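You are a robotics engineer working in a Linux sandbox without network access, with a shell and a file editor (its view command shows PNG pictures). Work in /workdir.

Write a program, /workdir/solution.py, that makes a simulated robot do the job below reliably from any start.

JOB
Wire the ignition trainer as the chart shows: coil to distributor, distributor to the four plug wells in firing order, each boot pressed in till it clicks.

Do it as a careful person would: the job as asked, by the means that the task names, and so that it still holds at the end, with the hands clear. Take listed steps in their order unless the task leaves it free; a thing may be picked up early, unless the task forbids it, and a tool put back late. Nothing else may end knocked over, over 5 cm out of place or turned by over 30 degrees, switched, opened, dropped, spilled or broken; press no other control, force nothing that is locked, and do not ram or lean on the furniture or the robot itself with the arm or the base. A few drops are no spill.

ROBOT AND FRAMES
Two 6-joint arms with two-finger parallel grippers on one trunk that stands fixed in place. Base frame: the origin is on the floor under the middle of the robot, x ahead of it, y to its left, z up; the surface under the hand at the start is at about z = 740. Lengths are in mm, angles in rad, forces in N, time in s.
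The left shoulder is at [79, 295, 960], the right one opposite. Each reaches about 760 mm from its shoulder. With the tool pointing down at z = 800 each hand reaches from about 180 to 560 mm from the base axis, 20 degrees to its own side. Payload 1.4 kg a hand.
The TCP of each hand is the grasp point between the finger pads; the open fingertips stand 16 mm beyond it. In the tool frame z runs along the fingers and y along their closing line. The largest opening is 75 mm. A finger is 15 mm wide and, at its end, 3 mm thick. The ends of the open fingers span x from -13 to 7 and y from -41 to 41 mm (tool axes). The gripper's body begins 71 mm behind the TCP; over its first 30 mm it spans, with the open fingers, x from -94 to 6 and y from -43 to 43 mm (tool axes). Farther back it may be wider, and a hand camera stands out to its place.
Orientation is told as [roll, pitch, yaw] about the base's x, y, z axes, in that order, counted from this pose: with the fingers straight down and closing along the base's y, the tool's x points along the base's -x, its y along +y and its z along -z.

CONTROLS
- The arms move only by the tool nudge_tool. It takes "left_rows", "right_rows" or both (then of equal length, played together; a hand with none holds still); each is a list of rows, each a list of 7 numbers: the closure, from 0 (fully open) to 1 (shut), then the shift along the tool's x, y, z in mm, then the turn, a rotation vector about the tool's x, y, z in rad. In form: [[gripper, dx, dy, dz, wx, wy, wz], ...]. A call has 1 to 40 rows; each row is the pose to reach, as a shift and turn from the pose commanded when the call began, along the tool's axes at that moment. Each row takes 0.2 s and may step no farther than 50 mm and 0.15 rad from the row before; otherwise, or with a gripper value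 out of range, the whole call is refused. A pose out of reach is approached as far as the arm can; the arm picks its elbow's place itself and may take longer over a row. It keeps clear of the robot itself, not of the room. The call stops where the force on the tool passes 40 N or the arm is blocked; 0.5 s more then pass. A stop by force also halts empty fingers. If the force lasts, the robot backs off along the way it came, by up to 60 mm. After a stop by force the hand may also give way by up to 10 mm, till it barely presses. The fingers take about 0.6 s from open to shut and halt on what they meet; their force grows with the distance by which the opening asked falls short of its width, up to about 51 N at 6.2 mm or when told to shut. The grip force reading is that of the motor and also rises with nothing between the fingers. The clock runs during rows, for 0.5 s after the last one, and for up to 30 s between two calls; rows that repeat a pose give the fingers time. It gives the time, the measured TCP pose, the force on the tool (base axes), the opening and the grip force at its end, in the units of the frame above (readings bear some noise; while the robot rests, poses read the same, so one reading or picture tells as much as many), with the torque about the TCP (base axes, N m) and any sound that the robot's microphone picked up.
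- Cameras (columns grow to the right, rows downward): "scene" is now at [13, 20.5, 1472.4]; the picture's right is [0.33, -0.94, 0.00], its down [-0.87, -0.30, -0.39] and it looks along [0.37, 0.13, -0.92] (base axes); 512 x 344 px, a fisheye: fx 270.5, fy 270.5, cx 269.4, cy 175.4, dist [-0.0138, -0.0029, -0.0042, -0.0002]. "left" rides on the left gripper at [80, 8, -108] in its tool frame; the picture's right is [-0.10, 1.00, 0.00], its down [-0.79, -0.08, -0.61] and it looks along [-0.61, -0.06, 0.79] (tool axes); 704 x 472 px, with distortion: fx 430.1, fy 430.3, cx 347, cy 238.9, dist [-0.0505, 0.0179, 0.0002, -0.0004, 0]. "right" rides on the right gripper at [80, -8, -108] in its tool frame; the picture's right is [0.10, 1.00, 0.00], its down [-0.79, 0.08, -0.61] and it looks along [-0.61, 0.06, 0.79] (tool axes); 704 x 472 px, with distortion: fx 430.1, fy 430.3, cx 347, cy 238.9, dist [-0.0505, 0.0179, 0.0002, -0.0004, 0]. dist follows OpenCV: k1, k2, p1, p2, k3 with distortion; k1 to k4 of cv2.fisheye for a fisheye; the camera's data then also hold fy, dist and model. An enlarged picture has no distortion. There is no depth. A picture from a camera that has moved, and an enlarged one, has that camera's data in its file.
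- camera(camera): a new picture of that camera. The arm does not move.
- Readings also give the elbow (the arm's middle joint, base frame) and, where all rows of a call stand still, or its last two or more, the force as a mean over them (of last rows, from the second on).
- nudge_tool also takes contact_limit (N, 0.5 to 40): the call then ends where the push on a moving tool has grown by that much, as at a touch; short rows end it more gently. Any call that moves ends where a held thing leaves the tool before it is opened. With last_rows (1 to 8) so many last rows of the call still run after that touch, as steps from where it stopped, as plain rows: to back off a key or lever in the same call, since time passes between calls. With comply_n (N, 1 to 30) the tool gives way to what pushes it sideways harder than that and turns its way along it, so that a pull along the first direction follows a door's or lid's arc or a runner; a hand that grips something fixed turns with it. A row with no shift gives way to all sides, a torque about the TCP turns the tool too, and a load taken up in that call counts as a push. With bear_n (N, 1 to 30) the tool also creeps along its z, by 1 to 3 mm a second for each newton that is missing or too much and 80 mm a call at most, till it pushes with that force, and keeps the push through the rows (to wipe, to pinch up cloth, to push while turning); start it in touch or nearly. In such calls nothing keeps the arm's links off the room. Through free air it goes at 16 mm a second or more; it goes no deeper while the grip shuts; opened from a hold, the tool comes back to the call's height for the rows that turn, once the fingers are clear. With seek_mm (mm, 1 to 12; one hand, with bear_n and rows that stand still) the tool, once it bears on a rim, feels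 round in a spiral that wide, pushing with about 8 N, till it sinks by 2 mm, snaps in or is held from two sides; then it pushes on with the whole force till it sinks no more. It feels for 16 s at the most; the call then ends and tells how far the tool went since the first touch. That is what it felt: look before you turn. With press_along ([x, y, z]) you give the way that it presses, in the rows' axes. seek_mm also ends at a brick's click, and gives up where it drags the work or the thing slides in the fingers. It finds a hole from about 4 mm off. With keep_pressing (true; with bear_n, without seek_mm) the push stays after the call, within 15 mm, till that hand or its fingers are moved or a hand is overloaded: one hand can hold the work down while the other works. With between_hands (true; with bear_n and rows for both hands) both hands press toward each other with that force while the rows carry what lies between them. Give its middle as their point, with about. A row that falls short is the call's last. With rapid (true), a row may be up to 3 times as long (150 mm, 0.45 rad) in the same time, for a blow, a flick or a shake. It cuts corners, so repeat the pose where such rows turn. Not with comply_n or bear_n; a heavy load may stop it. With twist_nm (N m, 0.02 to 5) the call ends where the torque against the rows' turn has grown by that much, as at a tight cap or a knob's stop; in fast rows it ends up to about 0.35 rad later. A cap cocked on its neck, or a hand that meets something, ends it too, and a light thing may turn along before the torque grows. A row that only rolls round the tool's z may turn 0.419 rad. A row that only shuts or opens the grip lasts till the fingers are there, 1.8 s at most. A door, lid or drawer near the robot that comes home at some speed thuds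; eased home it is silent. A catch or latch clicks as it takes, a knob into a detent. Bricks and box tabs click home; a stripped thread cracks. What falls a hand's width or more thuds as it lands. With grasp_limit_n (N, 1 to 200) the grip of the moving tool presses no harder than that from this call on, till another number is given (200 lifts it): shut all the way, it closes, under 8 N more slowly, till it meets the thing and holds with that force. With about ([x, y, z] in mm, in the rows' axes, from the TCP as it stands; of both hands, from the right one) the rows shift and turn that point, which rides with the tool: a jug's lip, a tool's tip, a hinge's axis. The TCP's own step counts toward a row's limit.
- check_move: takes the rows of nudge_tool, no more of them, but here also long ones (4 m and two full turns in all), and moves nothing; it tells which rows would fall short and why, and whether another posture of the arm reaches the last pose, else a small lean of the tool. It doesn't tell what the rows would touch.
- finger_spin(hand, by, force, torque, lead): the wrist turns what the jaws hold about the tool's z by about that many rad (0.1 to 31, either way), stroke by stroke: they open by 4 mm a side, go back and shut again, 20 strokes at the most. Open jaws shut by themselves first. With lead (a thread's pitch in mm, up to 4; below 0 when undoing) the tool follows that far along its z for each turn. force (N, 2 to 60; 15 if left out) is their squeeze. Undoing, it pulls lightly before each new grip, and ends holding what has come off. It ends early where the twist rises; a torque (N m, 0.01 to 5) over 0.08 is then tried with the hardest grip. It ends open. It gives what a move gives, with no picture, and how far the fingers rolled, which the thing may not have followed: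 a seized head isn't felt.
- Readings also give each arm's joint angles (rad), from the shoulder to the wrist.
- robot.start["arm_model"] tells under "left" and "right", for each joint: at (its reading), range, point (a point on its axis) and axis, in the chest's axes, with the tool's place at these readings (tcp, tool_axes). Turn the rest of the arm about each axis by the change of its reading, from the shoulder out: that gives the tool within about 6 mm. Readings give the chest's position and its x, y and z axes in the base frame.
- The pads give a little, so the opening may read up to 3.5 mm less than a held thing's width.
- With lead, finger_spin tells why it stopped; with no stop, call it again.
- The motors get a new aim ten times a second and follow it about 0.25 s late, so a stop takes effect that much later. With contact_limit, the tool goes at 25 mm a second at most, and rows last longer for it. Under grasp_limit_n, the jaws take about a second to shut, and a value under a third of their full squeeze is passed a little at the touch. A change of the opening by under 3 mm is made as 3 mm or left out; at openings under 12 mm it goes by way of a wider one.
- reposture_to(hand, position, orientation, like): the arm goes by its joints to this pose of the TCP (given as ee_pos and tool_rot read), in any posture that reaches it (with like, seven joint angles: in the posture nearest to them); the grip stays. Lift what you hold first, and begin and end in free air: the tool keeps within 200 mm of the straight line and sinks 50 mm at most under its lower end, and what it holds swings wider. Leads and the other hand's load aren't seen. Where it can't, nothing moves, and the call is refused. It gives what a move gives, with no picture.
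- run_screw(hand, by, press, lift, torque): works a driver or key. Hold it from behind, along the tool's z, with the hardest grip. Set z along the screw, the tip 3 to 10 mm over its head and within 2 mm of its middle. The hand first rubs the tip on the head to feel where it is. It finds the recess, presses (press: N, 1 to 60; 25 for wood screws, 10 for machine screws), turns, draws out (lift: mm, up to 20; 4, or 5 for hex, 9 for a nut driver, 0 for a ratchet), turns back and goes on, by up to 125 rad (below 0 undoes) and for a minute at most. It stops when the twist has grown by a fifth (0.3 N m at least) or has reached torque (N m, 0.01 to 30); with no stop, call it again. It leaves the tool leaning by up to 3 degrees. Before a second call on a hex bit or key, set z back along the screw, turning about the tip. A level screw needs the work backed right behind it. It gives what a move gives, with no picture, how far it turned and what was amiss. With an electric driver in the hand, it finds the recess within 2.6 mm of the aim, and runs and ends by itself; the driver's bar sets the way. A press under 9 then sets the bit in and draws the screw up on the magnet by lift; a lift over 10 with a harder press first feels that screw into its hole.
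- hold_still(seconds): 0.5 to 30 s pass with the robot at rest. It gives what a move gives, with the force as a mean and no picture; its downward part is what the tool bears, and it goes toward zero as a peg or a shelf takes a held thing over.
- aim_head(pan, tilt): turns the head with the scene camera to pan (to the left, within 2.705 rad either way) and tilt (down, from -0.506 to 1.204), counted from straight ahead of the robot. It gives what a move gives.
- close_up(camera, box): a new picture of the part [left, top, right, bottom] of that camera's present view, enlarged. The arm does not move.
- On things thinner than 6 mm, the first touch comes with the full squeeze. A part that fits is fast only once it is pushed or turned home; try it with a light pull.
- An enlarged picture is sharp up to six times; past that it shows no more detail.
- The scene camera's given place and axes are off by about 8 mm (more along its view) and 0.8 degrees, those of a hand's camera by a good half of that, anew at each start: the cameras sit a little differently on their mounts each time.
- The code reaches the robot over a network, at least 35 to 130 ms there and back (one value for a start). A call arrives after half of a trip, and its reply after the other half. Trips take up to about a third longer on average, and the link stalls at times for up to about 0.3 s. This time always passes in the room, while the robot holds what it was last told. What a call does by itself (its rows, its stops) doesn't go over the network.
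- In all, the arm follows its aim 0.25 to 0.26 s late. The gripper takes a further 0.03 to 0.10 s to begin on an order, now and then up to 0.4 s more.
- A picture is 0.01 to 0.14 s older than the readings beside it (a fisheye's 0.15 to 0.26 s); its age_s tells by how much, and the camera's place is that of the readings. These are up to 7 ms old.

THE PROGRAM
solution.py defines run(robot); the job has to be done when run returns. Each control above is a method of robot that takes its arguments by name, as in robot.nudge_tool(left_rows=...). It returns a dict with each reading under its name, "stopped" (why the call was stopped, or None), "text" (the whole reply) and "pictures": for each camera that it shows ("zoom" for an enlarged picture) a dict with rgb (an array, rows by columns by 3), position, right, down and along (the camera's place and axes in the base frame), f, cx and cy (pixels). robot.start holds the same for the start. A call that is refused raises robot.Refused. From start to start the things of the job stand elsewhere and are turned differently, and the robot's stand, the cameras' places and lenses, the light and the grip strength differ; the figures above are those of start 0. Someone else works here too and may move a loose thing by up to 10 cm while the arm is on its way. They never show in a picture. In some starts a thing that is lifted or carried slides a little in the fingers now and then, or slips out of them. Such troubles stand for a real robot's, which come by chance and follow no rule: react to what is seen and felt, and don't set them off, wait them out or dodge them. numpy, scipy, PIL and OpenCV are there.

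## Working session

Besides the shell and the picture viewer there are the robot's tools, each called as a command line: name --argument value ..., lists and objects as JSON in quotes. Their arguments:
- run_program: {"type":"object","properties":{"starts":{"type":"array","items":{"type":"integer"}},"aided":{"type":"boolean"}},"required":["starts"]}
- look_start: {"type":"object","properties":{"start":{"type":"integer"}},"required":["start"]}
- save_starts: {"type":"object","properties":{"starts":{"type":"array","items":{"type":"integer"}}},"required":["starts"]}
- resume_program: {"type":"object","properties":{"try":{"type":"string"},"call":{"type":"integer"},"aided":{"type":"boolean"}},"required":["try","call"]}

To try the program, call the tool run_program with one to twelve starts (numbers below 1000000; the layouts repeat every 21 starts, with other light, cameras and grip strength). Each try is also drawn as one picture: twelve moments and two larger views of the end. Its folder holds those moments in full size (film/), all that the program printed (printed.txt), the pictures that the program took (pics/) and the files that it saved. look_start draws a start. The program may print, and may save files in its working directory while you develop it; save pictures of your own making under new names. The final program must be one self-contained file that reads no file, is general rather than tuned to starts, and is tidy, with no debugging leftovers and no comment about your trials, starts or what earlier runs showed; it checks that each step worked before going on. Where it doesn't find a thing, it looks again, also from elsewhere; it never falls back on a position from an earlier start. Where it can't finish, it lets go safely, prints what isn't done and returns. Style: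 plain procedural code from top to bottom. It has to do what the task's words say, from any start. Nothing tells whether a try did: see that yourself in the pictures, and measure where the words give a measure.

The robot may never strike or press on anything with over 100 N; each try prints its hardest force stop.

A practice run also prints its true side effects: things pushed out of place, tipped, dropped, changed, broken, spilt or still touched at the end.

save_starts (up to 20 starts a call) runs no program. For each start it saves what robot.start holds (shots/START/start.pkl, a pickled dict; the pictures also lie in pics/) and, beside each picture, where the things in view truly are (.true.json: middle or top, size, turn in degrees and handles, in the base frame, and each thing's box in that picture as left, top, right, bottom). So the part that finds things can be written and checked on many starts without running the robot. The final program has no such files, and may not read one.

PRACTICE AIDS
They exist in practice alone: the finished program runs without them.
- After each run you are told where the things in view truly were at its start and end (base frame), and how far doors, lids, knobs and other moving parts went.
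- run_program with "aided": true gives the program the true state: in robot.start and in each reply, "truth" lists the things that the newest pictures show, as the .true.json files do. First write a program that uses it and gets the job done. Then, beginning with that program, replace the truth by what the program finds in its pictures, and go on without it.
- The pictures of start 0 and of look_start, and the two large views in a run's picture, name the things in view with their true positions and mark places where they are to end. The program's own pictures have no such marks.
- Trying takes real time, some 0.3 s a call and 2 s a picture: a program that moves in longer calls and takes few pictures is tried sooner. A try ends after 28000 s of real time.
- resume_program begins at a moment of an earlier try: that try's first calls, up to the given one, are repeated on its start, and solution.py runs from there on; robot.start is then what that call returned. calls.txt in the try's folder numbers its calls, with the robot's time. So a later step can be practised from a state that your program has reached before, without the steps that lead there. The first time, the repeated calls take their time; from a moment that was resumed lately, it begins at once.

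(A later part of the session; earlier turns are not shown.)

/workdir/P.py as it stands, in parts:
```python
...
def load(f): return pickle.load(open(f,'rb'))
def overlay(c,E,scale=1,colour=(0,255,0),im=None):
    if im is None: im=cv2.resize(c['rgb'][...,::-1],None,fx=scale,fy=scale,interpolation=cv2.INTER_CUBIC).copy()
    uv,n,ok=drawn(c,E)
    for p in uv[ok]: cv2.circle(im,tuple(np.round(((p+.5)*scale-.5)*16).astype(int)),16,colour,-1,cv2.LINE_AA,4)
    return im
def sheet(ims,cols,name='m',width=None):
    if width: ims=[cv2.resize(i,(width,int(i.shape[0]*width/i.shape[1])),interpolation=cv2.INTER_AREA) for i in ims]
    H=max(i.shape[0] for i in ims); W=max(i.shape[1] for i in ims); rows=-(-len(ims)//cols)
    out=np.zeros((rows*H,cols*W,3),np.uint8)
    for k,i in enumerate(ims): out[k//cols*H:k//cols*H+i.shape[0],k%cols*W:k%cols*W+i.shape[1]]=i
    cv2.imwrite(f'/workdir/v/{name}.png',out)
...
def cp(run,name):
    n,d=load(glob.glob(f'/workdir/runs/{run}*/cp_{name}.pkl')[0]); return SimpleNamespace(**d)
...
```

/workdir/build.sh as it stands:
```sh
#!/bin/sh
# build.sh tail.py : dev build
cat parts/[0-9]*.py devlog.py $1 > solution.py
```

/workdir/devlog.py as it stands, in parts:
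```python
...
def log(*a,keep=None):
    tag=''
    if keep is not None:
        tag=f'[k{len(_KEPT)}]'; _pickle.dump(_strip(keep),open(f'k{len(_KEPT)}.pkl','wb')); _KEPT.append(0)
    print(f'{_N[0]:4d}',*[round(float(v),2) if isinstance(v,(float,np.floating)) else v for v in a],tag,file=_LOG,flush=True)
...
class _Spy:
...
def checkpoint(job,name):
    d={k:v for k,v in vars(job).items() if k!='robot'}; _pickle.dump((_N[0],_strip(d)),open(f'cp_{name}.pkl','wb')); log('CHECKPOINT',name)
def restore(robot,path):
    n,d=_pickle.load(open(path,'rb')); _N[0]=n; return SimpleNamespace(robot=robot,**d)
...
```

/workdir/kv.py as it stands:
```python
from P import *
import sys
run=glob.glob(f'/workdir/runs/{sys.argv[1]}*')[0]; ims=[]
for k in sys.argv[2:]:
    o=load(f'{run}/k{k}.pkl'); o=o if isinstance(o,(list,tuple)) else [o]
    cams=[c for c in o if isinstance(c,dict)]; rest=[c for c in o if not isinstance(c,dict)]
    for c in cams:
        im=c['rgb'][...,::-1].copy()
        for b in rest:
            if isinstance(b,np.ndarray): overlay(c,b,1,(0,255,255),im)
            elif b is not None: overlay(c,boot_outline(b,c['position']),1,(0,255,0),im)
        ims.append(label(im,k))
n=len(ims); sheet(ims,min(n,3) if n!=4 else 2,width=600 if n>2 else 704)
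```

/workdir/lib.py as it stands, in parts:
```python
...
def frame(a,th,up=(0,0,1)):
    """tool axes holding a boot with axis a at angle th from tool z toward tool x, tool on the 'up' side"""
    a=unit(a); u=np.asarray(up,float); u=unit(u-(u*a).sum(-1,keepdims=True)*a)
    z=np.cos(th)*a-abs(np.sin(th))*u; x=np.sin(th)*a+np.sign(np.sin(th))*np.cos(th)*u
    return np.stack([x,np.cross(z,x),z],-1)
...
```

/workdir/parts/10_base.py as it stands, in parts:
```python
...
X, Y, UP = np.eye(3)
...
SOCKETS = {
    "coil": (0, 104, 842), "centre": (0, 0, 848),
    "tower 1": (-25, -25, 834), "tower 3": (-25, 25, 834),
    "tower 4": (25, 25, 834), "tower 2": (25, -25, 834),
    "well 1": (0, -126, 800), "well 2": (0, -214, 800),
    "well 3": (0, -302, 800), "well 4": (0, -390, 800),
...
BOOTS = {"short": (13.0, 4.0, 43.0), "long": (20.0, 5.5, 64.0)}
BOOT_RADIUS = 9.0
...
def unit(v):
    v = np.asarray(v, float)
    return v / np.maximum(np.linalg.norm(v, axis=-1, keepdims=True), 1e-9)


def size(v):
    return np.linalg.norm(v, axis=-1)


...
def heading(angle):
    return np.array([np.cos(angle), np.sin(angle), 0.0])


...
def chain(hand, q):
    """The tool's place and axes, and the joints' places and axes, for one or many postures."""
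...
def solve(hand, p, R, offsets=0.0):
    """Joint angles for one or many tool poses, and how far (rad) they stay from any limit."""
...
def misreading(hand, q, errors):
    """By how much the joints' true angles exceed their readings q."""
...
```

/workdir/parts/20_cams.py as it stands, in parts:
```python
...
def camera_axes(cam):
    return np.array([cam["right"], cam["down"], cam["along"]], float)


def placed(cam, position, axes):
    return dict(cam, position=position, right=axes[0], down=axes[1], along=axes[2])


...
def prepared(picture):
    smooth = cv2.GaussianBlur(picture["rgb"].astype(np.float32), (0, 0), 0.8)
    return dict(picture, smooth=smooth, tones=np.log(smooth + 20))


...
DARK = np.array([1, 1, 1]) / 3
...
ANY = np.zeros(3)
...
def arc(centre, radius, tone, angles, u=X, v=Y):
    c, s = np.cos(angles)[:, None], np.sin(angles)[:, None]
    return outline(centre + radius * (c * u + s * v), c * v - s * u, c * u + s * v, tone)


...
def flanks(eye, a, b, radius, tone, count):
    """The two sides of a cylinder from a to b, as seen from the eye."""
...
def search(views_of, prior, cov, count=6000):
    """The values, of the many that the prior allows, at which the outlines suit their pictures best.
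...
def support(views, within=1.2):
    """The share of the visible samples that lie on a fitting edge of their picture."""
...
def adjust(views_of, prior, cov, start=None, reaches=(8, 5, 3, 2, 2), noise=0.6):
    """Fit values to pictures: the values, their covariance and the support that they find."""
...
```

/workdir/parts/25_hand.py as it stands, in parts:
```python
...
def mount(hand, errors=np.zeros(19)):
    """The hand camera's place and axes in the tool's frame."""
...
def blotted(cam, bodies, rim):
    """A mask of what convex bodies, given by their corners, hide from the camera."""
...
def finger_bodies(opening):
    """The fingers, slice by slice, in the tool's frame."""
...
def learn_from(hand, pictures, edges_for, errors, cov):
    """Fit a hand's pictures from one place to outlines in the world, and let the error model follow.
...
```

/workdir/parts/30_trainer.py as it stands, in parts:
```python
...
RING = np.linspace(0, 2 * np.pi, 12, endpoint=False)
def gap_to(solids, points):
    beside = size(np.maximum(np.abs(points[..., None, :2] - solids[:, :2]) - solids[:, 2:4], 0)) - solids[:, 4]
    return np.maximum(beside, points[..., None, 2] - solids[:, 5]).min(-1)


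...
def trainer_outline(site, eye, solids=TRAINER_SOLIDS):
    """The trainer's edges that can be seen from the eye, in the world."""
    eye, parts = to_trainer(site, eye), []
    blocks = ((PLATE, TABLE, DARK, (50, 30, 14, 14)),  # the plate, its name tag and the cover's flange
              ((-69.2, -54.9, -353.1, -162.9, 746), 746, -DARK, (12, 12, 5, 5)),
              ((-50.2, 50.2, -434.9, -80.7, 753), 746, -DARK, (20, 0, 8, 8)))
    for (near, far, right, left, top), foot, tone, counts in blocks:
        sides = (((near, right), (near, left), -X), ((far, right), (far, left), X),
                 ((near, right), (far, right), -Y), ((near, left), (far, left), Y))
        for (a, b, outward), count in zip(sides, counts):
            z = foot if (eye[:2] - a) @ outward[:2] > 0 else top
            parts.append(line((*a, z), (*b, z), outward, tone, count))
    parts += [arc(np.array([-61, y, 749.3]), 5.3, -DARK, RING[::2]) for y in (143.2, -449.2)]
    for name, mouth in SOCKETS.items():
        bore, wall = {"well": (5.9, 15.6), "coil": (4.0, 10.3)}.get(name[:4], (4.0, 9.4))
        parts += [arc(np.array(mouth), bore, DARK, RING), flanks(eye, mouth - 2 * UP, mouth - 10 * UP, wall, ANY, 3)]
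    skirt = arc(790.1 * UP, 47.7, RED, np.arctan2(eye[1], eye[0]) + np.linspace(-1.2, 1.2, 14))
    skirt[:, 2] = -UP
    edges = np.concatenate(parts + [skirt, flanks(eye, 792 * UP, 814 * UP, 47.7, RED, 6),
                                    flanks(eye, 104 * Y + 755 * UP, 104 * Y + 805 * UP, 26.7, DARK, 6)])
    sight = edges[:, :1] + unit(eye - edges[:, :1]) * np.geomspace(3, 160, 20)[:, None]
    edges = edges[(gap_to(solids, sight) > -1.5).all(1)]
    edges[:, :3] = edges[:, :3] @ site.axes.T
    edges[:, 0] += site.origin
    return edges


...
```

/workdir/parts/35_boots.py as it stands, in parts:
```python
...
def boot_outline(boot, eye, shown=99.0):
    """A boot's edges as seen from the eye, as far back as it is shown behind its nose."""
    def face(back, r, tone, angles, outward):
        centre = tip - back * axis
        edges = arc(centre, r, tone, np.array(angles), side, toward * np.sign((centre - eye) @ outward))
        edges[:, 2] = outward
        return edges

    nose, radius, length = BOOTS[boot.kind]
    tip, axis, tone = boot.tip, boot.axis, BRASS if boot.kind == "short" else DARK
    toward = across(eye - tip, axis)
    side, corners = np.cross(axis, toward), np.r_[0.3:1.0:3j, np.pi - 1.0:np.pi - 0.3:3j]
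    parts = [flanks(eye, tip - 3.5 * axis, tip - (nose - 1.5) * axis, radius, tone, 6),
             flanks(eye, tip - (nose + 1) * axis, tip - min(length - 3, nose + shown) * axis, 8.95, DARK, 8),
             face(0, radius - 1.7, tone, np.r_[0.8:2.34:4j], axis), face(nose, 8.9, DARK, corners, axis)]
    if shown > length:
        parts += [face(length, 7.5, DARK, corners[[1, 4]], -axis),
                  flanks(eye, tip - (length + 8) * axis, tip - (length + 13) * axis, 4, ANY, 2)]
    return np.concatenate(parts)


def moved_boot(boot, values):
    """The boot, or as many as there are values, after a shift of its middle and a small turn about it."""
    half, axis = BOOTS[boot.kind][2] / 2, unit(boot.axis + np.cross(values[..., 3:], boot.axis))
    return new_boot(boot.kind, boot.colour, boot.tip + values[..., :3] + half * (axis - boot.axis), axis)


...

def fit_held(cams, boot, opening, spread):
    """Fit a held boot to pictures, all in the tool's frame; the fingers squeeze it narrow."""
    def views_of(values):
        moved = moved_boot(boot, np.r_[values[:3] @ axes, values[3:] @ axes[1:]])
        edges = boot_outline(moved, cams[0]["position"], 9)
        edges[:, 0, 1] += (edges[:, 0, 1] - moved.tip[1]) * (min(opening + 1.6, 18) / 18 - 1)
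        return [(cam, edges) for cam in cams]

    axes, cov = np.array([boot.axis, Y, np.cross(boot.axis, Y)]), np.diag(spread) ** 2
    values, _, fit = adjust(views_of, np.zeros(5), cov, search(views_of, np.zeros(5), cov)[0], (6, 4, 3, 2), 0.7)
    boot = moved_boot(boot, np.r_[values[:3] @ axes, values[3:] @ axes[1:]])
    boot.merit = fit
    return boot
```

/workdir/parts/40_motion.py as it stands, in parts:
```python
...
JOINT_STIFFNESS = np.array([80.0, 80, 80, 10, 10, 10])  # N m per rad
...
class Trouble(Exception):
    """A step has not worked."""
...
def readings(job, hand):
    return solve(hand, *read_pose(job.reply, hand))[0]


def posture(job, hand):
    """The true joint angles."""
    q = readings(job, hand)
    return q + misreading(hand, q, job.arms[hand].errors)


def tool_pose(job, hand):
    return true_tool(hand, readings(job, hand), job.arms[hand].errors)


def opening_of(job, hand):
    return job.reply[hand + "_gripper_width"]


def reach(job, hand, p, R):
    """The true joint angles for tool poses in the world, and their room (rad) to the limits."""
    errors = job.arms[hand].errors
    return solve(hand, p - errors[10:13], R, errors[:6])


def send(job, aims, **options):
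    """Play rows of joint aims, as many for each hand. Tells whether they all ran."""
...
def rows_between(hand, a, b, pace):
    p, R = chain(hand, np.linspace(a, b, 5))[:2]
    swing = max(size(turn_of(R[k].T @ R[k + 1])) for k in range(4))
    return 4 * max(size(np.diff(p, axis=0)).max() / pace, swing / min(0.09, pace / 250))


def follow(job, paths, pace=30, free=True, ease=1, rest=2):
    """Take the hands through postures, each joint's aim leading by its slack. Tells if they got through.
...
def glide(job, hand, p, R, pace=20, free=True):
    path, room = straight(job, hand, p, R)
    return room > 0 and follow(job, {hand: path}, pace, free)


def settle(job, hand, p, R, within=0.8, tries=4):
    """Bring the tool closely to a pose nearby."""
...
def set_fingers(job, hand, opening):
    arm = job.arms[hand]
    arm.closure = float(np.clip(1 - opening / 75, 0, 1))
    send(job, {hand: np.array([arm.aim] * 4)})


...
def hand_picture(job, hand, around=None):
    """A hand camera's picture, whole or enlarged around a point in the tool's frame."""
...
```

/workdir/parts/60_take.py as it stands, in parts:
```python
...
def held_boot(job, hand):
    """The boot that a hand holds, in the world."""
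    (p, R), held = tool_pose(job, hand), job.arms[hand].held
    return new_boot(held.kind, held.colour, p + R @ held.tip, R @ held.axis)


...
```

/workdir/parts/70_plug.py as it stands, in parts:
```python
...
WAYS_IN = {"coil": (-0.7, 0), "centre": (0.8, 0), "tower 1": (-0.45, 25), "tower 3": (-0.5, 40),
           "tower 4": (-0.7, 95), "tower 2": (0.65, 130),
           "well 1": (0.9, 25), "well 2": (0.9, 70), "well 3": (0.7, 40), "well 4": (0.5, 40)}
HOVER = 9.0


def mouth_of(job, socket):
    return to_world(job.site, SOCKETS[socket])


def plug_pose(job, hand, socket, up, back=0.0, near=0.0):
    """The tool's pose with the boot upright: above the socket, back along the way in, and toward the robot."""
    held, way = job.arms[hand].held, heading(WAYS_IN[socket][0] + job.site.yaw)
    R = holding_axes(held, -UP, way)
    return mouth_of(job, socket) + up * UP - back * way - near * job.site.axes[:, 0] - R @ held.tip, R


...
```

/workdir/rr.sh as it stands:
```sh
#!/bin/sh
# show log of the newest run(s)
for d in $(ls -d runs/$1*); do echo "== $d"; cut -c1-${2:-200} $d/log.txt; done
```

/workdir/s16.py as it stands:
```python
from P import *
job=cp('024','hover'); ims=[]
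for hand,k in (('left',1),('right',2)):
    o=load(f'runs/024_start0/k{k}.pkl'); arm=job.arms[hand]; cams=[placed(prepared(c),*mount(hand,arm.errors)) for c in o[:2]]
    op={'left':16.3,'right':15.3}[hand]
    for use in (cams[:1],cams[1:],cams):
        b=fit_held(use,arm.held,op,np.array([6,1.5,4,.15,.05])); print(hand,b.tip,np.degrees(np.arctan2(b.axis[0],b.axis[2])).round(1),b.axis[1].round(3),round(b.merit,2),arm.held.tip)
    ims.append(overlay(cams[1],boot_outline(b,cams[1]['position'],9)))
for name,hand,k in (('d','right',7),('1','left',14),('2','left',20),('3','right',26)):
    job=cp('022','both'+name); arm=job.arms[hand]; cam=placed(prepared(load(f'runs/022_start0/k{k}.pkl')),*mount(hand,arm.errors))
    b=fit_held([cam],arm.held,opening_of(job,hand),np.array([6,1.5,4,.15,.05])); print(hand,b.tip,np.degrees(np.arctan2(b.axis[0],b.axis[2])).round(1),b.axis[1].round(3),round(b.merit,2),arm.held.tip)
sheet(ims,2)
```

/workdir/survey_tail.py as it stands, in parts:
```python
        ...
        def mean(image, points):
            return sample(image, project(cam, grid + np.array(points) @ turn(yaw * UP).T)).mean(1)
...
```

View /workdir/v/m.png

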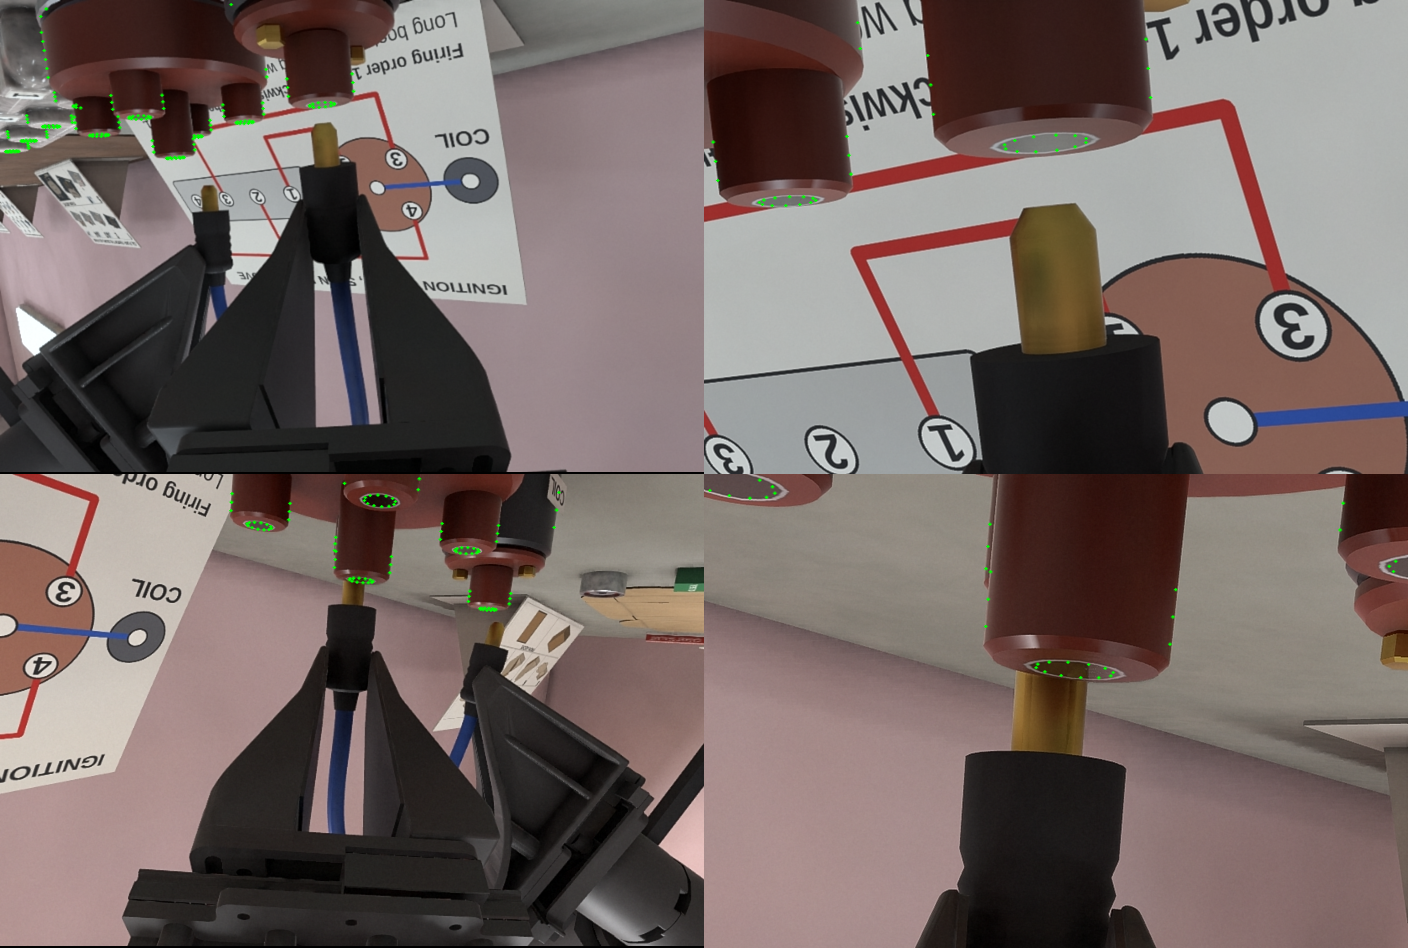

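```bash
cd /workdir; python - <<'E'
s=open('parts/35_boots.py').read()
a=s.index('def fit_held')
s=s[:a]+'''def fit_held(cams, boot, opening, spread):
    """Fit a held boot to pictures, all in the tool's frame; the fingers squeeze it narrow.

    spread is that of its shift along itself, across the fingers and out of them, its pitch and its lean."""
    def moved(values):
        return moved_boot(boot, np.r_[values[:3] @ axes, values[3:] @ axes[1:]])

    def views_of(values):
        edges = boot_outline(moved(values), cams[0]["position"], 9)
        edges[:, 0, 1] += (edges[:, 0, 1] - moved(values).tip[1]) * (min(opening + 1.6, 18) / 18 - 1)
        return [(cam, edges) for cam in cams]

    axes, cov, fits = np.array([boot.axis, Y, np.cross(boot.axis, Y)]), np.diag(spread) ** 2, []
    for pitch in (-1.0, 0.0, 1.0):
        start = search(views_of, pitch * spread * (0, 0, 0, 1, 0), cov * np.diag([1, 1, 1, 0.1, 1]), 2000)[0]
        values = adjust(views_of, np.zeros(5), cov, start, (6, 4, 3, 2), 0.7)[0]
        fits.append((np.mean([support(views_of(values), within) for within in (0.5, 1.0, 1.5)]), values))
    merit, values = max(fits, key=lambda fit: fit[0] - 0.01 * np.sum((fit[1] / spread) ** 2))
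    boot = moved(values)
    boot.merit = merit
    return boot
'''
s=s.replace('''    if shown > length:
''','''    if boot.kind == "short":
        shoulder = tip - nose * axis
        root = radius if (eye - shoulder) @ axis > 0 else 8.9
        parts.append(arc(shoulder, root, DARK, np.arccos(np.linspace(-2.5, 2.5, 4) / root), side, toward))
        parts[-1][:, 2] = axis
    if shown > length:
''')
open('parts/35_boots.py','w').write(s)
E
time python s16.py
```

```text
left [29.11 -0.18 22.58] 68.6 -0.0 0.97 [24.92  0.   24.08]
left [29.67 -0.   21.28] 68.9 -0.001 0.89 [24.92  0.   24.08]
left [29.61 -0.01 21.4 ] 68.9 -0.001 0.89 [24.92  0.   24.08]
right [29.96 -0.72 29.38] 57.9 -0.013 0.85 [25.33 -0.   20.47]
right [30.55 -0.64 28.18] 58.7 -0.012 0.77 [25.33 -0.   20.47]
right [30.49 -0.67 28.31] 58.7 -0.013 0.79 [25.33 -0.   20.47]
right [28.27  0.32 18.8 ] 59.7 0.0 0.92 [25.33 -0.   20.47]
left [24.31 -0.46 21.82] 60.6 -0.008 0.81 [24.5   0.   22.08]
left [22.18 -0.38 23.27] 59.7 -0.005 0.75 [23.89 -0.   21.28]
right [31.94 -0.13 24.33] 59.8 0.011 0.56 [32.99  0.   25.32]
real	0m2.360s
user	0m2.434s
sys	0m0.097s
```

```bash
cd /workdir; python - <<'E'
s=open('parts/70_plug.py').read()
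s=s.replace('HOVER = 9.0\n','')
s+='''

def sight(job, hand, afresh=False):
    """Measure the held boot in the hand, and the hand against the trainer."""
    arm = job.arms[hand]
    pictures = [hand_picture(job, hand, around) for around in [None] * afresh + [arm.held.tip]]
    cams = [placed(picture, *mount(hand, arm.errors)) for picture in pictures]
    spread = np.array([6, 1.5, 4, 0.15, 0.05] if afresh else [2, 0.7, 1.5, 0.06, 0.03])
    held = fit_held(cams, arm.held, opening_of(job, hand), spread)
    log("held", held.merit, held.tip, np.degrees(np.arctan2(held.axis[0], held.axis[2])), held.axis[1], opening_of(job, hand), keep=(cams[-1], held))
    if held.merit < 0.35:
        raise Trouble(f"the boot is not seen in the {hand} hand")
    arm.held = held
    nose, radius, length = BOOTS[held.kind]
    parts = [np.vstack([arc(held.tip - back * held.axis, r, ANY, RING, Y, np.cross(held.axis, Y))[:, 0] for back in ends])
             for r, ends in ((radius, (0, nose)), (BOOT_RADIUS, (nose, length)))]
    for picture, cam in zip(pictures, cams):
        picture["hidden"] |= blotted(cam, parts, 7)
    cam, errors, cov, fit = learn_from(hand, pictures, lambda eye: trainer_outline(job.site, eye), arm.errors, arm.cov)
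    before = held_boot(job, hand).tip
    if fit > 0.35:
        if afresh:
            arm.errors, arm.cov = errors, cov
        place, axes = mount(hand, arm.errors)
        arm.errors[10:13] += cam["position"] + axes @ (held.tip - place) @ camera_axes(cam) - held_boot(job, hand).tip
    log("trainer", fit, held_boot(job, hand).tip - before, keep=(placed(pictures[-1], cam["position"], camera_axes(cam)), trainer_outline(job.site, cam["position"])))


def tip_slopes(job, hand):
    """How the held boot's tip moves with each joint."""
    p, R, points, axes = chain(hand, posture(job, hand))
    return np.cross(axes, p + R @ job.arms[hand].held.tip - points)


def lower_onto(job, hand, spot, depth):
    """Aim the tip at a spot with the wrist alone, then lower it past the spot with the shoulder alone."""
    for _ in range(6):
        turns = np.zeros(6)
        turns[[1, 3, 4]] = np.linalg.solve(tip_slopes(job, hand)[[1, 3, 4]].T, spot - held_boot(job, hand).tip)
        aiming = turns * (0, 0, 0, 1, 1, 0)
        log("aim", spot - held_boot(job, hand).tip, size(aiming @ tip_slopes(job, hand)))
        if size(aiming @ tip_slopes(job, hand)) < 0.7:
            break
        follow(job, {hand: [posture(job, hand) + aiming]}, 10)
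    drop = (spot[2] - depth - held_boot(job, hand).tip[2]) / tip_slopes(job, hand)[1, 2]
    follow(job, {hand: [posture(job, hand) + drop * np.eye(6)[1]]}, 3, free=False)


def press(job, hand, socket, up, forces):
    """Aim the upright boot at a height in its socket, with the joints wound up to push it down."""
    arm = job.arms[hand]
    q = reach(job, hand, *plug_pose(job, hand, socket, up))[0]
    rest = q - misreading(hand, q - misreading(hand, q, arm.errors), arm.errors) + arm.slack[:, 0]
    aims = rest - np.outer(forces, tip_slopes(job, hand)[:, 2] / 1000 / JOINT_STIFFNESS)
    return send(job, {hand: np.vstack([aims, aims[-1]])})


def let_go(job, hand, distance=45):
    arm = job.arms[hand]
    relaxed = readings(job, hand) + arm.slack[:, 0]
    send(job, {hand: np.linspace(arm.aim, relaxed, 2 + int(rows_between(hand, arm.aim, relaxed, 30)))[1:]})
    set_fingers(job, hand, 28)
    arm.held = None
    p, R = tool_pose(job, hand)
    glide(job, hand, p - distance * R[:, 2], R)
'''
open('parts/70_plug.py','w').write(s)
E
cat > t7.py <<'E'

def where(job,hand,socket,tag):
    b=held_boot(job,hand); way=heading(WAYS_IN[socket][0]+job.site.yaw); d=b.tip-mouth_of(job,socket)
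    log(tag,'range,lat,up',np.array([d@way,d@np.cross(UP,way),d[2]]),'tilt',np.degrees([b.axis@way,b.axis@np.cross(UP,way)]),'F',job.reply[hand+'_contact_force'],job.reply['time'])
def plug(job,hand,socket):
    way=heading(WAYS_IN[socket][0]+job.site.yaw); nose=BOOTS[job.arms[hand].held.kind][0]
    sight(job,hand,True); where(job,hand,socket,'ready')
    glide(job,hand,*plug_pose(job,hand,socket,20)); glide(job,hand,*plug_pose(job,hand,socket,9),10)
    sight(job,hand,True); where(job,hand,socket,'hover')
    for k in range(3):
        settle(job,hand,*plug_pose(job,hand,socket,5),2,2); sight(job,hand); where(job,hand,socket,'low')
        lower_onto(job,hand,mouth_of(job,socket)-0.7*way,6); where(job,hand,socket,'lowered')
        sight(job,hand); where(job,hand,socket,'seen')
        d=held_boot(job,hand).tip-mouth_of(job,socket)
        if d[2]<-1.2 and size(d[:2])<4: break
    else: return
    job.clicked=False; last=0
    for F in (4,8,12,15,18,21):
        ok=press(job,hand,socket,-min(nose,6+F*0.8),np.linspace(last,F,4)[1:]); last=F; where(job,hand,socket,f'F{F}')
        if job.clicked or not ok: break
    sight(job,hand); where(job,hand,socket,'seated')
    let_go(job,hand); job.seated[socket]=True
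def main(robot):
    robot=_Spy(robot); job=restore(robot,'/workdir/runs/024_start0/cp_ready.pkl'); job.reply=robot.start
    plug(job,'left','coil'); plug(job,'right','centre'); checkpoint(job,'blue')
E
./build.sh t7.py
```

```text
(no output)
```

resume_program --try "024_start0" --call 66

```text
start 0: the program ran to its end; ended at 212 s after 55 calls; force stops 0; side effects: ig coil a is still touched; ig coil b is still touched; picture: runs/025_start0/film.png
truly, at the start (base frame, mm): blue coil lead middle [303.0, 210.0, 745.0]; short boot middle [275.0, 355.0, 749.0], turned 11.0 degrees; short boot middle [331.0, 65.0, 749.0], turned -170.0 degrees; shortest red lead middle [343.0, -200.0, 745.0]; short boot middle [338.0, -33.0, 749.0], turned 3.0 degrees; long boot middle [350.0, -378.0, 749.0], turned -178.0 degrees; short red lead middle [272.0, 0.0, 747.0]; short boot middle [202.0, 198.0, 749.0], turned 13.0 degrees; long boot middle [298.0, -220.0, 749.0], turned -180.0 degrees; long red lead middle [251.0, -10.0, 744.0]; short boot middle [246.0, 262.0, 749.0], turned 2.0 degrees; long boot middle [255.0, -293.0, 749.0], turned -179.0 degrees; longest red lead middle [216.0, 82.0, 744.0]; short boot middle [220.0, 404.0, 749.0], turned 144.0 degrees; long boot middle [212.0, -251.0, 749.0], turned -1.0 degrees; wiring chart middle [676.0, 24.0, 873.0], turned -102.0 degrees
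truly, at the end (base frame, mm): blue coil lead middle [453.0, 235.0, 948.0]; short boot middle [444.0, 280.0, 863.0], turned -25.0 degrees; short boot middle [452.0, 181.0, 869.0], turned -126.0 degrees; shortest red lead middle [343.0, -200.0, 745.0]; short boot middle [338.0, -33.0, 749.0], turned 3.0 degrees; short red lead middle [272.0, 0.0, 747.0]; short boot middle [202.0, 198.0, 749.0], turned 13.0 degrees; long boot middle [298.0, -220.0, 749.0], turned -180.0 degrees; long red lead middle [251.0, -10.0, 744.0]; short boot middle [246.0, 262.0, 749.0], turned 2.0 degrees; longest red lead middle [216.0, 82.0, 744.0]; short boot middle [220.0, 404.0, 749.0], turned 144.0 degrees; long boot middle [212.0, -251.0, 749.0], turned -1.0 degrees; wiring chart middle [676.0, 24.0, 873.0], turned -102.0 degrees; idler pulley middle [475.0, 685.0, 752.0], turned -90.0 degrees; oil seal carton middle [375.0, 682.0, 749.0], turned -95.0 degrees
```

```bash
cd /workdir; ./rr.sh 025 220
```

```text
== runs/025_start0
  68 held 0.8 [30.95  0.27 18.85] 68.89 -0.0 15.6 [k0]
  68 trainer 0.74 [-0.65  0.87  0.3 ] [k1]
  68 ready range,lat,up [-11.99  -1.04  23.15] tilt [-8.93 -0.55] F [0.2, 0.3, 0.0] 153.5 
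  72 held 0.86 [29.21 -0.09 22.  ] 69.02 -0.0 16.3 [k2]
  72 trainer 0.5 [-0.07 -0.03  1.33] [k3]
  72 hover range,lat,up [ 2.71 -1.53  9.24] tilt [-0.12 -0.17] F [1.3, 1.0, -2.1] 157.4 
  74 held 0.78 [29.08 -0.13 22.21] 69.04 -0.0 16.3 [k4]
  74 trainer 0.56 [ 0.96 -1.3   0.72] [k5]
  74 low range,lat,up [ 1.85 -0.1   6.05] tilt [ 0.01 -0.1 ] F [-1.0, 0.2, -1.6] 159.5 
  74 aim [-1.89  1.71 -6.05] 3.23 
  75 aim [-1.02 -0.58 -3.31] 0.48 
  76 lowered range,lat,up [ 0.55  0.25 -0.26] tilt [-0.5  -0.81] F [2.8, -3.4, -3.3] 163.2 
  77 held 0.72 [29.37  0.02 21.74] 68.4 -0.0 16.3 [k6]
  77 trainer 0.73 [-0.18 -0.76  0.25] [k7]
  77 seen range,lat,up [ 0.35 -0.29 -0.12] tilt [ 0.13 -0.76] F [2.8, -3.4, -3.3] 163.2 
  79 held 0.83 [29.16 -0.08 22.13] 68.4 -0.0 16.3 [k8]
  79 trainer 0.56 [ 0.06 -0.28 -1.11] [k9]
  79 low range,lat,up [0.99 1.19 5.  ] tilt [0.09 0.13] F [-1.3, -1.4, 1.0] 164.9 
  79 aim [-2.06  0.17 -5.  ] 1.68 
  80 aim [-0.16  0.46 -2.68] 1.1 
  81 aim [-1.2  -0.26 -2.88] 0.54 
  82 lowered range,lat,up [0.09 0.4  0.08] tilt [-0.61 -0.42] F [-3.2, -0.6, 1.4] 169.7 
  83 held 0.78 [29.39  0.01 21.71] 68.35 -0.0 16.3 [k10]
  83 trainer 0.58 [0.38 1.44 0.94] [k11]
  83 seen range,lat,up [-1.02  1.84  0.97] tilt [-0.56 -0.34] F [-3.2, -0.6, 1.4] 169.7 
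  85 held 0.81 [29.22 -0.06 22.02] 68.37 -0.0 16.3 [k12]
  85 trainer 0.59 [-0.18 -1.26 -1.3 ] [k13]
  85 low range,lat,up [ 0.15 -0.28  2.8 ] tilt [-0.04  0.03] F [-0.6, -0.4, -0.5] 171.4 
  85 aim [-0.47  0.77 -2.8 ] 1.11 
  86 aim [-0.36 -0.41 -1.9 ] 0.79 
  87 aim [-0.89  0.63 -2.85] 1.22 
  88 aim [-1.34 -0.25 -2.42] 1.11 
  89 aim [-1.51 -0.23 -2.11] 1.66 
  90 aim [-0.26 -0.19 -1.13] 0.32 
  91 lowered range,lat,up [-0.78 -0.11 -0.25] tilt [-0.42 -0.17] F [-2.6, 1.1, 2.2] 180.3 
  92 held 0.86 [29.12 -0.06 22.21] 68.38 -0.0 16.3 [k14]
  92 trainer 0.58 [0.51 1.16 1.25] [k15]
  92 seen range,lat,up [-0.92  1.1   1.02] tilt [-0.43 -0.05] F [-2.6, 1.1, 2.2] 180.3 
  94 held 0.87 [29.16 -0.43 29.26] 54.14 -0.01 15.3 [k16]
  94 trainer 0.85 [ 0.88 -0.69 -3.12] [k17]
  94 ready range,lat,up [ 4.93 -4.   15.98] tilt [ 5.68 -0.69] F [-0.2, -0.9, 0.1] 180.3 
  98 held 0.86 [29.16 -0.35 29.24] 54.07 -0.0 15.3 [k18]
  98 trainer 0.71 [-0.06 -0.25  0.51] [k19]
  98 hover range,lat,up [-0.14 -0.88 10.22] tilt [-0.07 -0.16] F [2.0, 1.0, -0.1] 184.3 
 101 held 0.83 [29.12 -0.24 29.18] 54.07 -0.0 15.3 [k20]
 101 trainer 0.61 [-0.   -0.42 -0.03] [k21]
 101 low range,lat,up [-1.08 -1.16  5.23] tilt [-0.    0.07] F [-2.3, -2.7, -0.8] 187.7 
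 101 aim [-0.57  1.08 -5.23] 2.43 
 102 aim [-1.83  0.05 -6.03] 1.49 
 103 aim [-0.47 -0.51 -6.12] 0.67 
 104 lowered range,lat,up [-0.17  0.1   1.82] tilt [0.01 0.33] F [-1.8, -2.2, 1.7] 192.8 
 105 held 0.79 [29.31 -0.2  29.03] 54.61 -0.0 15.3 [k22]
 105 trainer 0.65 [-0.34  0.06  0.45] [k23]
 105 seen range,lat,up [-0.6   0.43  2.22] tilt [-0.54  0.41] F [-1.8, -2.2, 1.7] 192.8 
 108 held 0.83 [29.31 -0.19 29.01] 54.59 -0.0 15.3 [k24]
 108 trainer 0.64 [ 0.07 -0.06 -0.44] [k25]
 108 low range,lat,up [ 0.37 -1.02  2.12] tilt [-0.03 -0.15] F [1.8, 3.1, 0.6] 195.9 
 108 aim [-1.48 -0.06 -2.12] 1.47 
 109 aim [-1.28 -0.17 -1.73] 1.32 
 110 aim [-1.28 -0.17 -1.93] 1.28 
 111 aim [-1.18 -0.17 -1.83] 1.17 
 112 aim [-1.18 -0.17 -2.03] 1.14 
 113 aim [-1.13 -0.31 -1.93] 1.17 
 115 lowered range,lat,up [ 0.21 -1.26  1.52] tilt [-0.14 -0.04] F [-2.6, -4.3, 1.2] 206.2 
 116 held 0.83 [29.25 -0.11 29.1 ] 54.5 0.0 15.3 [k26]
 116 trainer 0.62 [-0.17  0.4   0.58] [k27]
 116 seen range,lat,up [ 0.48 -0.78  2.1 ] tilt [-0.05  0.07] F [-2.6, -4.3, 1.2] 206.2 
 119 held 0.81 [29.3  -0.07 29.06] 54.66 0.0 15.3 [k28]
 119 trainer 0.61 [ 0.41 -0.21 -0.3 ] [k29]
 119 low range,lat,up [-0.   -0.48  2.18] tilt [-0.32  0.02] F [-3.0, -4.4, -1.2] 209.4 
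 119 aim [-0.83 -0.17 -2.18] 0.67 
 120 lowered range,lat,up [ 0.51 -0.19  2.18] tilt [-0.21  0.05] F [-0.4, -0.4, 1.2] 211.5 
 121 held 0.82 [29.28 -0.05 29.05] 54.57 0.0 15.3 [k30]
 121 trainer 0.67 [-0.06 -0.47 -0.04] [k31]
 121 seen range,lat,up [ 0.14 -0.45  2.15] tilt [-0.12  0.1 ] F [-0.4, -0.4, 1.2] 211.5 
 121 CHECKPOINT blue 
```

```bash
cd /workdir; python kv.py 025 5 7 11 15 23 31
```

```text
(no output)
```

View /workdir/v/m.png

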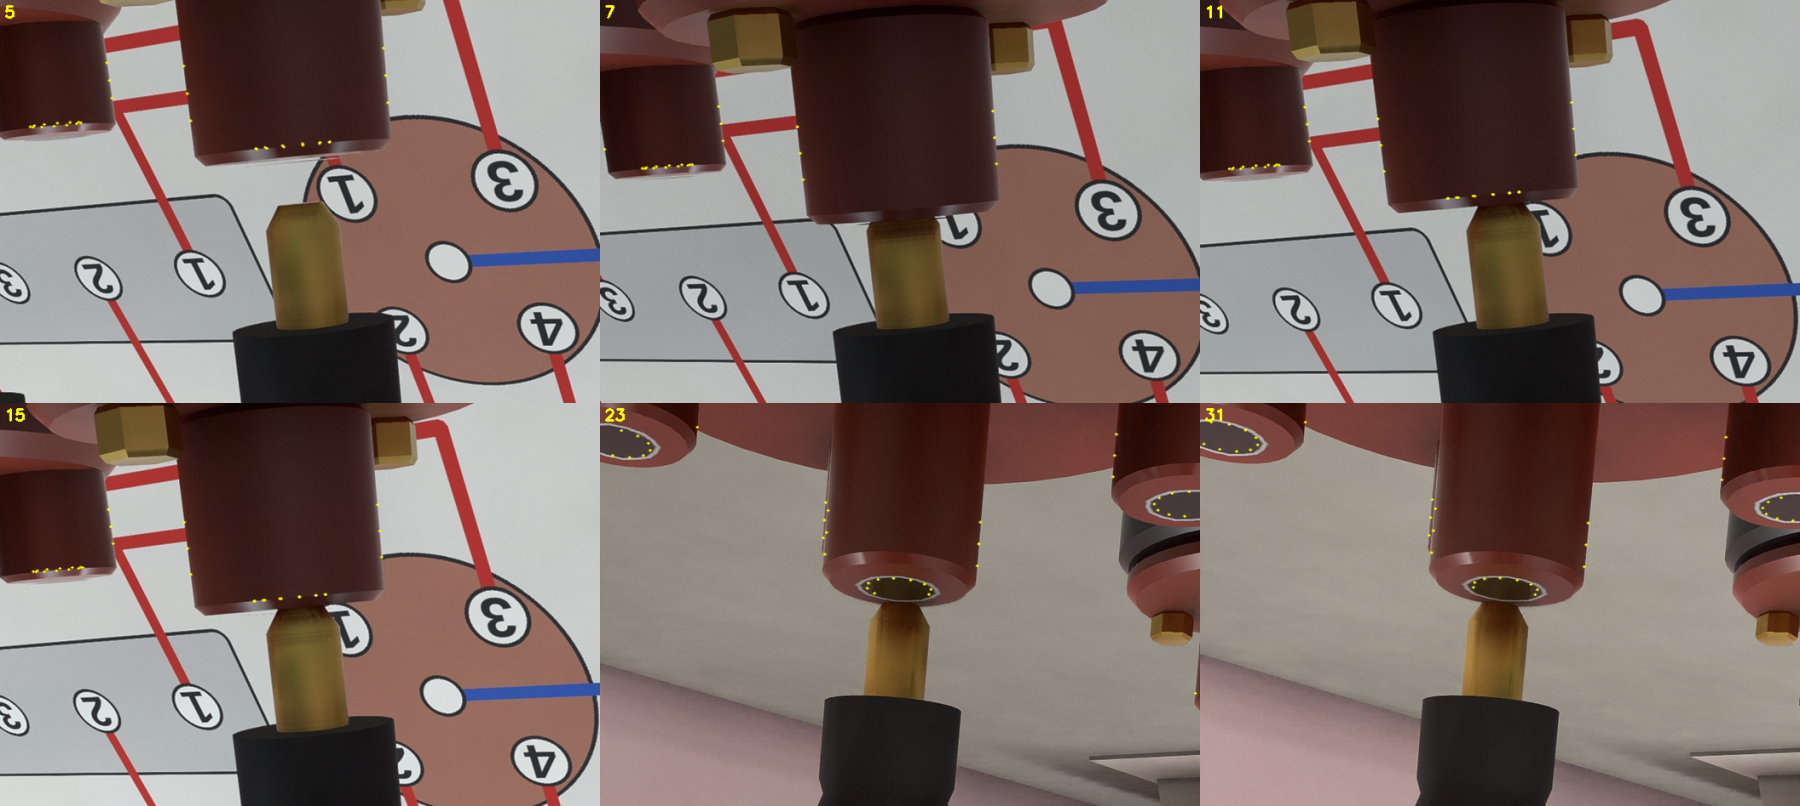

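```bash
cd /workdir; python - <<'E'
s=open('parts/30_trainer.py').read()
old=s[s.index('    for name, mouth in SOCKETS.items():'):s.index('    skirt = arc(')]
new='''    for name, mouth in SOCKETS.items():
        bore, rim, wall = {"well": (5.9, 14.0, 15.6), "coil": (4.3, 8.1, 10.3)}.get(name[:4], (4.3, 7.3, 9.4))
        mouth = np.array(mouth, float)
        sight = unit(eye - mouth)
        parts.append(flanks(eye, mouth - 2 * UP, mouth - 10 * UP, wall, ANY, 4))
        if sight[2] > 0.08:
            parts.append(arc(mouth, bore, DARK, RING))
        if sight[2] < 0.4 and "well" not in name:
            behind = np.arctan2(sight[1], sight[0]) + np.pi * (sight[2] > 0)
            parts.append(arc(mouth, rim, ANY, behind + np.r_[-1.2:-0.5:5j, 0.5:1.2:5j]))
            parts[-1][:, 2] = UP
'''
s=s.replace(old,new).replace('''    sight = edges[:, :1] + unit(eye - edges[:, :1]) * np.geomspace(3, 160, 20)[:, None]
    edges = edges[(gap_to(solids, sight) > -1.5).all(1)]''','''    sights = edges[:, :1] + unit(eye - edges[:, :1]) * np.geomspace(3, 160, 20)[:, None]
    edges = edges[(gap_to(solids, sights) > -1.5).all(1)]''')
open('parts/30_trainer.py','w').write(s)
s=open('parts/35_boots.py').read()
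a=s.index('def fit_held')
s=s[:a]+'''def fit_held(cams, boot, narrowed, spread):
    """Fit a held boot, which the fingers have narrowed by about that share, to pictures in the tool's frame.

    spread is that of its shift along itself, across the fingers and out of them, of its pitch and
    its lean, and of the narrowing."""
    def moved(values):
        return moved_boot(boot, np.r_[values[:3] @ axes, values[3:5] @ axes[1:]])

    def views_of(values):
        edges = boot_outline(moved(values), cams[0]["position"], 9)
        edges[:, 0, 1] -= (edges[:, 0, 1] - moved(values).tip[1]) * (narrowed + values[5])
        return [(cam, edges) for cam in cams]

    axes, cov, fits = np.array([boot.axis, Y, np.cross(boot.axis, Y)]), np.diag(spread) ** 2, []
    for pitch in (-spread[3], 0.0, spread[3]):
        start = search(views_of, np.r_[0, 0, 0, pitch, 0, 0], cov * np.diag([1, 1, 1, 0.1, 1, 1]), 3000)[0]
        values = adjust(views_of, np.zeros(6), cov, start, (6, 4, 3, 2), 0.7)[0]
        fits.append((np.mean([support(views_of(values), within) for within in (0.5, 1.0, 1.5)]), values))
    merit, values = max(fits, key=lambda fit: fit[0] - 0.01 * np.sum((fit[1] / spread) ** 2))
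    boot = moved(values)
    boot.merit, boot.narrowed = merit, narrowed + values[5]
    return boot
'''
open('parts/35_boots.py','w').write(s)
E
cat > s18.py <<'E'
from P import *
job=cp('025','blue'); ims=[]
for k in range(0,32,2):
    hand='left' if k<16 else 'right'; arm=job.arms[hand]
    cam,held=load(f'runs/025_start0/k{k}.pkl'); cam=prepared(cam); cam['hidden']=blotted(cam,finger_bodies(16),7)
    out=[]
    for sp in (0.001,0.06):
        b=fit_held([cam],held,0.0,np.array([3,1,5,.1,.05,sp])); out+=[b.tip,np.degrees(np.arctan2(b.axis[0],b.axis[2])).round(1),round(b.merit,2),round(b.narrowed,3)]
    pic,E=load(f'runs/025_start0/k{k+1}.pkl'); pic=prepared(pic)
    c,e,cv,fit=learn_from(hand,[pic],lambda eye:trainer_outline(job.site,eye),arm.errors,arm.cov)
    place,axes=mount(hand,arm.errors); sock='coil' if k<16 else 'centre'
    way=heading(WAYS_IN[sock][0]); d=c['position']+axes@(b.tip-place)@camera_axes(c)-mouth_of(job,sock)
    print(k,*out,round(fit,2),np.array([d@way,d@np.cross(UP,way),d[2]]))
    if k in(6,10,22,2): ims.append(overlay(cam,boot_outline(b,cam['position'],9),im=overlay(c,trainer_outline(job.site,c['position']),colour=(0,255,255))))
sheet(ims,2)
E
python s18.py
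```

```text
0 [28.26 -0.26 24.02] 69.1 0.79 0.0 [29.25 -0.07 22.12] 69.0 0.88 0.016 0.95 [-7.6  -1.64 23.46]
2 [29.21 -0.04 21.98] 68.9 0.86 -0.0 [29.04 -0.06 22.32] 69.0 0.87 -0.004 0.93 [ 4.5  -1.63  8.46]
4 [28.99 -0.17 22.38] 69.0 0.83 -0.0 [28.94 -0.16 22.49] 69.0 0.84 -0.003 0.99 [ 2.46 -0.15  6.13]
6 [29.12 -0.02 22.23] 68.4 0.72 0.0 [29.32  0.01 21.84] 68.4 0.72 0.004 1.0 [ 0.41 -0.26 -0.5 ]
8 [29.02 -0.07 22.42] 68.4 0.82 -0.0 [29.03 -0.08 22.4 ] 68.4 0.82 0.001 0.95 [1.28 1.18 6.18]
10 [29.01 -0.07 22.42] 68.4 0.85 -0.0 [28.66 -0.12 23.12] 68.4 0.86 -0.008 0.98 [0.59 1.71 1.14]
12 [29.03 -0.06 22.4 ] 68.4 0.83 -0.0 [28.97 -0.07 22.51] 68.4 0.84 -0.002 0.99 [ 0.84 -0.34  3.98]
14 [28.86 -0.11 22.73] 68.4 0.88 -0.0 [28.84 -0.11 22.78] 68.4 0.89 -0.001 0.95 [-0.44  1.09  1.08]
16 [26.43  0.05 37.33] 58.2 0.91 0.0 [26.74 -0.02 36.42] 57.8 0.9 0.007 0.93 [12.01 -3.96 14.6 ]
18 [26.43  0.14 37.32] 58.2 0.93 0.0 [26.72  0.1  36.46] 57.7 0.92 0.006 0.66 [ 6.93 -0.5   7.83]
20 [26.38  0.2  37.33] 58.1 0.9 0.0 [26.66  0.17 36.52] 57.7 0.9 0.006 0.86 [ 6.04 -0.71  2.91]
22 [26.34  0.25 37.41] 58.1 0.87 0.0 [27.14  0.16 35.52] 57.9 0.87 0.013 0.88 [5.88 0.89 0.1 ]
24 [26.5   0.26 37.21] 58.5 0.89 0.0 [27.1   0.16 35.57] 57.8 0.9 0.013 0.9 [ 6.79 -0.62  0.1 ]
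26 [26.48  0.36 37.21] 58.4 0.9 0.0 [27.07  0.27 35.6 ] 57.8 0.9 0.012 0.9 [ 6.85 -0.35  0.08]
28 [26.46  0.39 37.25] 58.4 0.91 0.0 [27.06  0.3  35.66] 57.9 0.9 0.012 0.89 [ 6.47 -0.13  0.09]
30 [26.49  0.39 37.22] 58.6 0.9 0.0 [27.14  0.29 35.46] 57.9 0.9 0.013 0.89 [ 6.52 -0.14  0.1 ]
```

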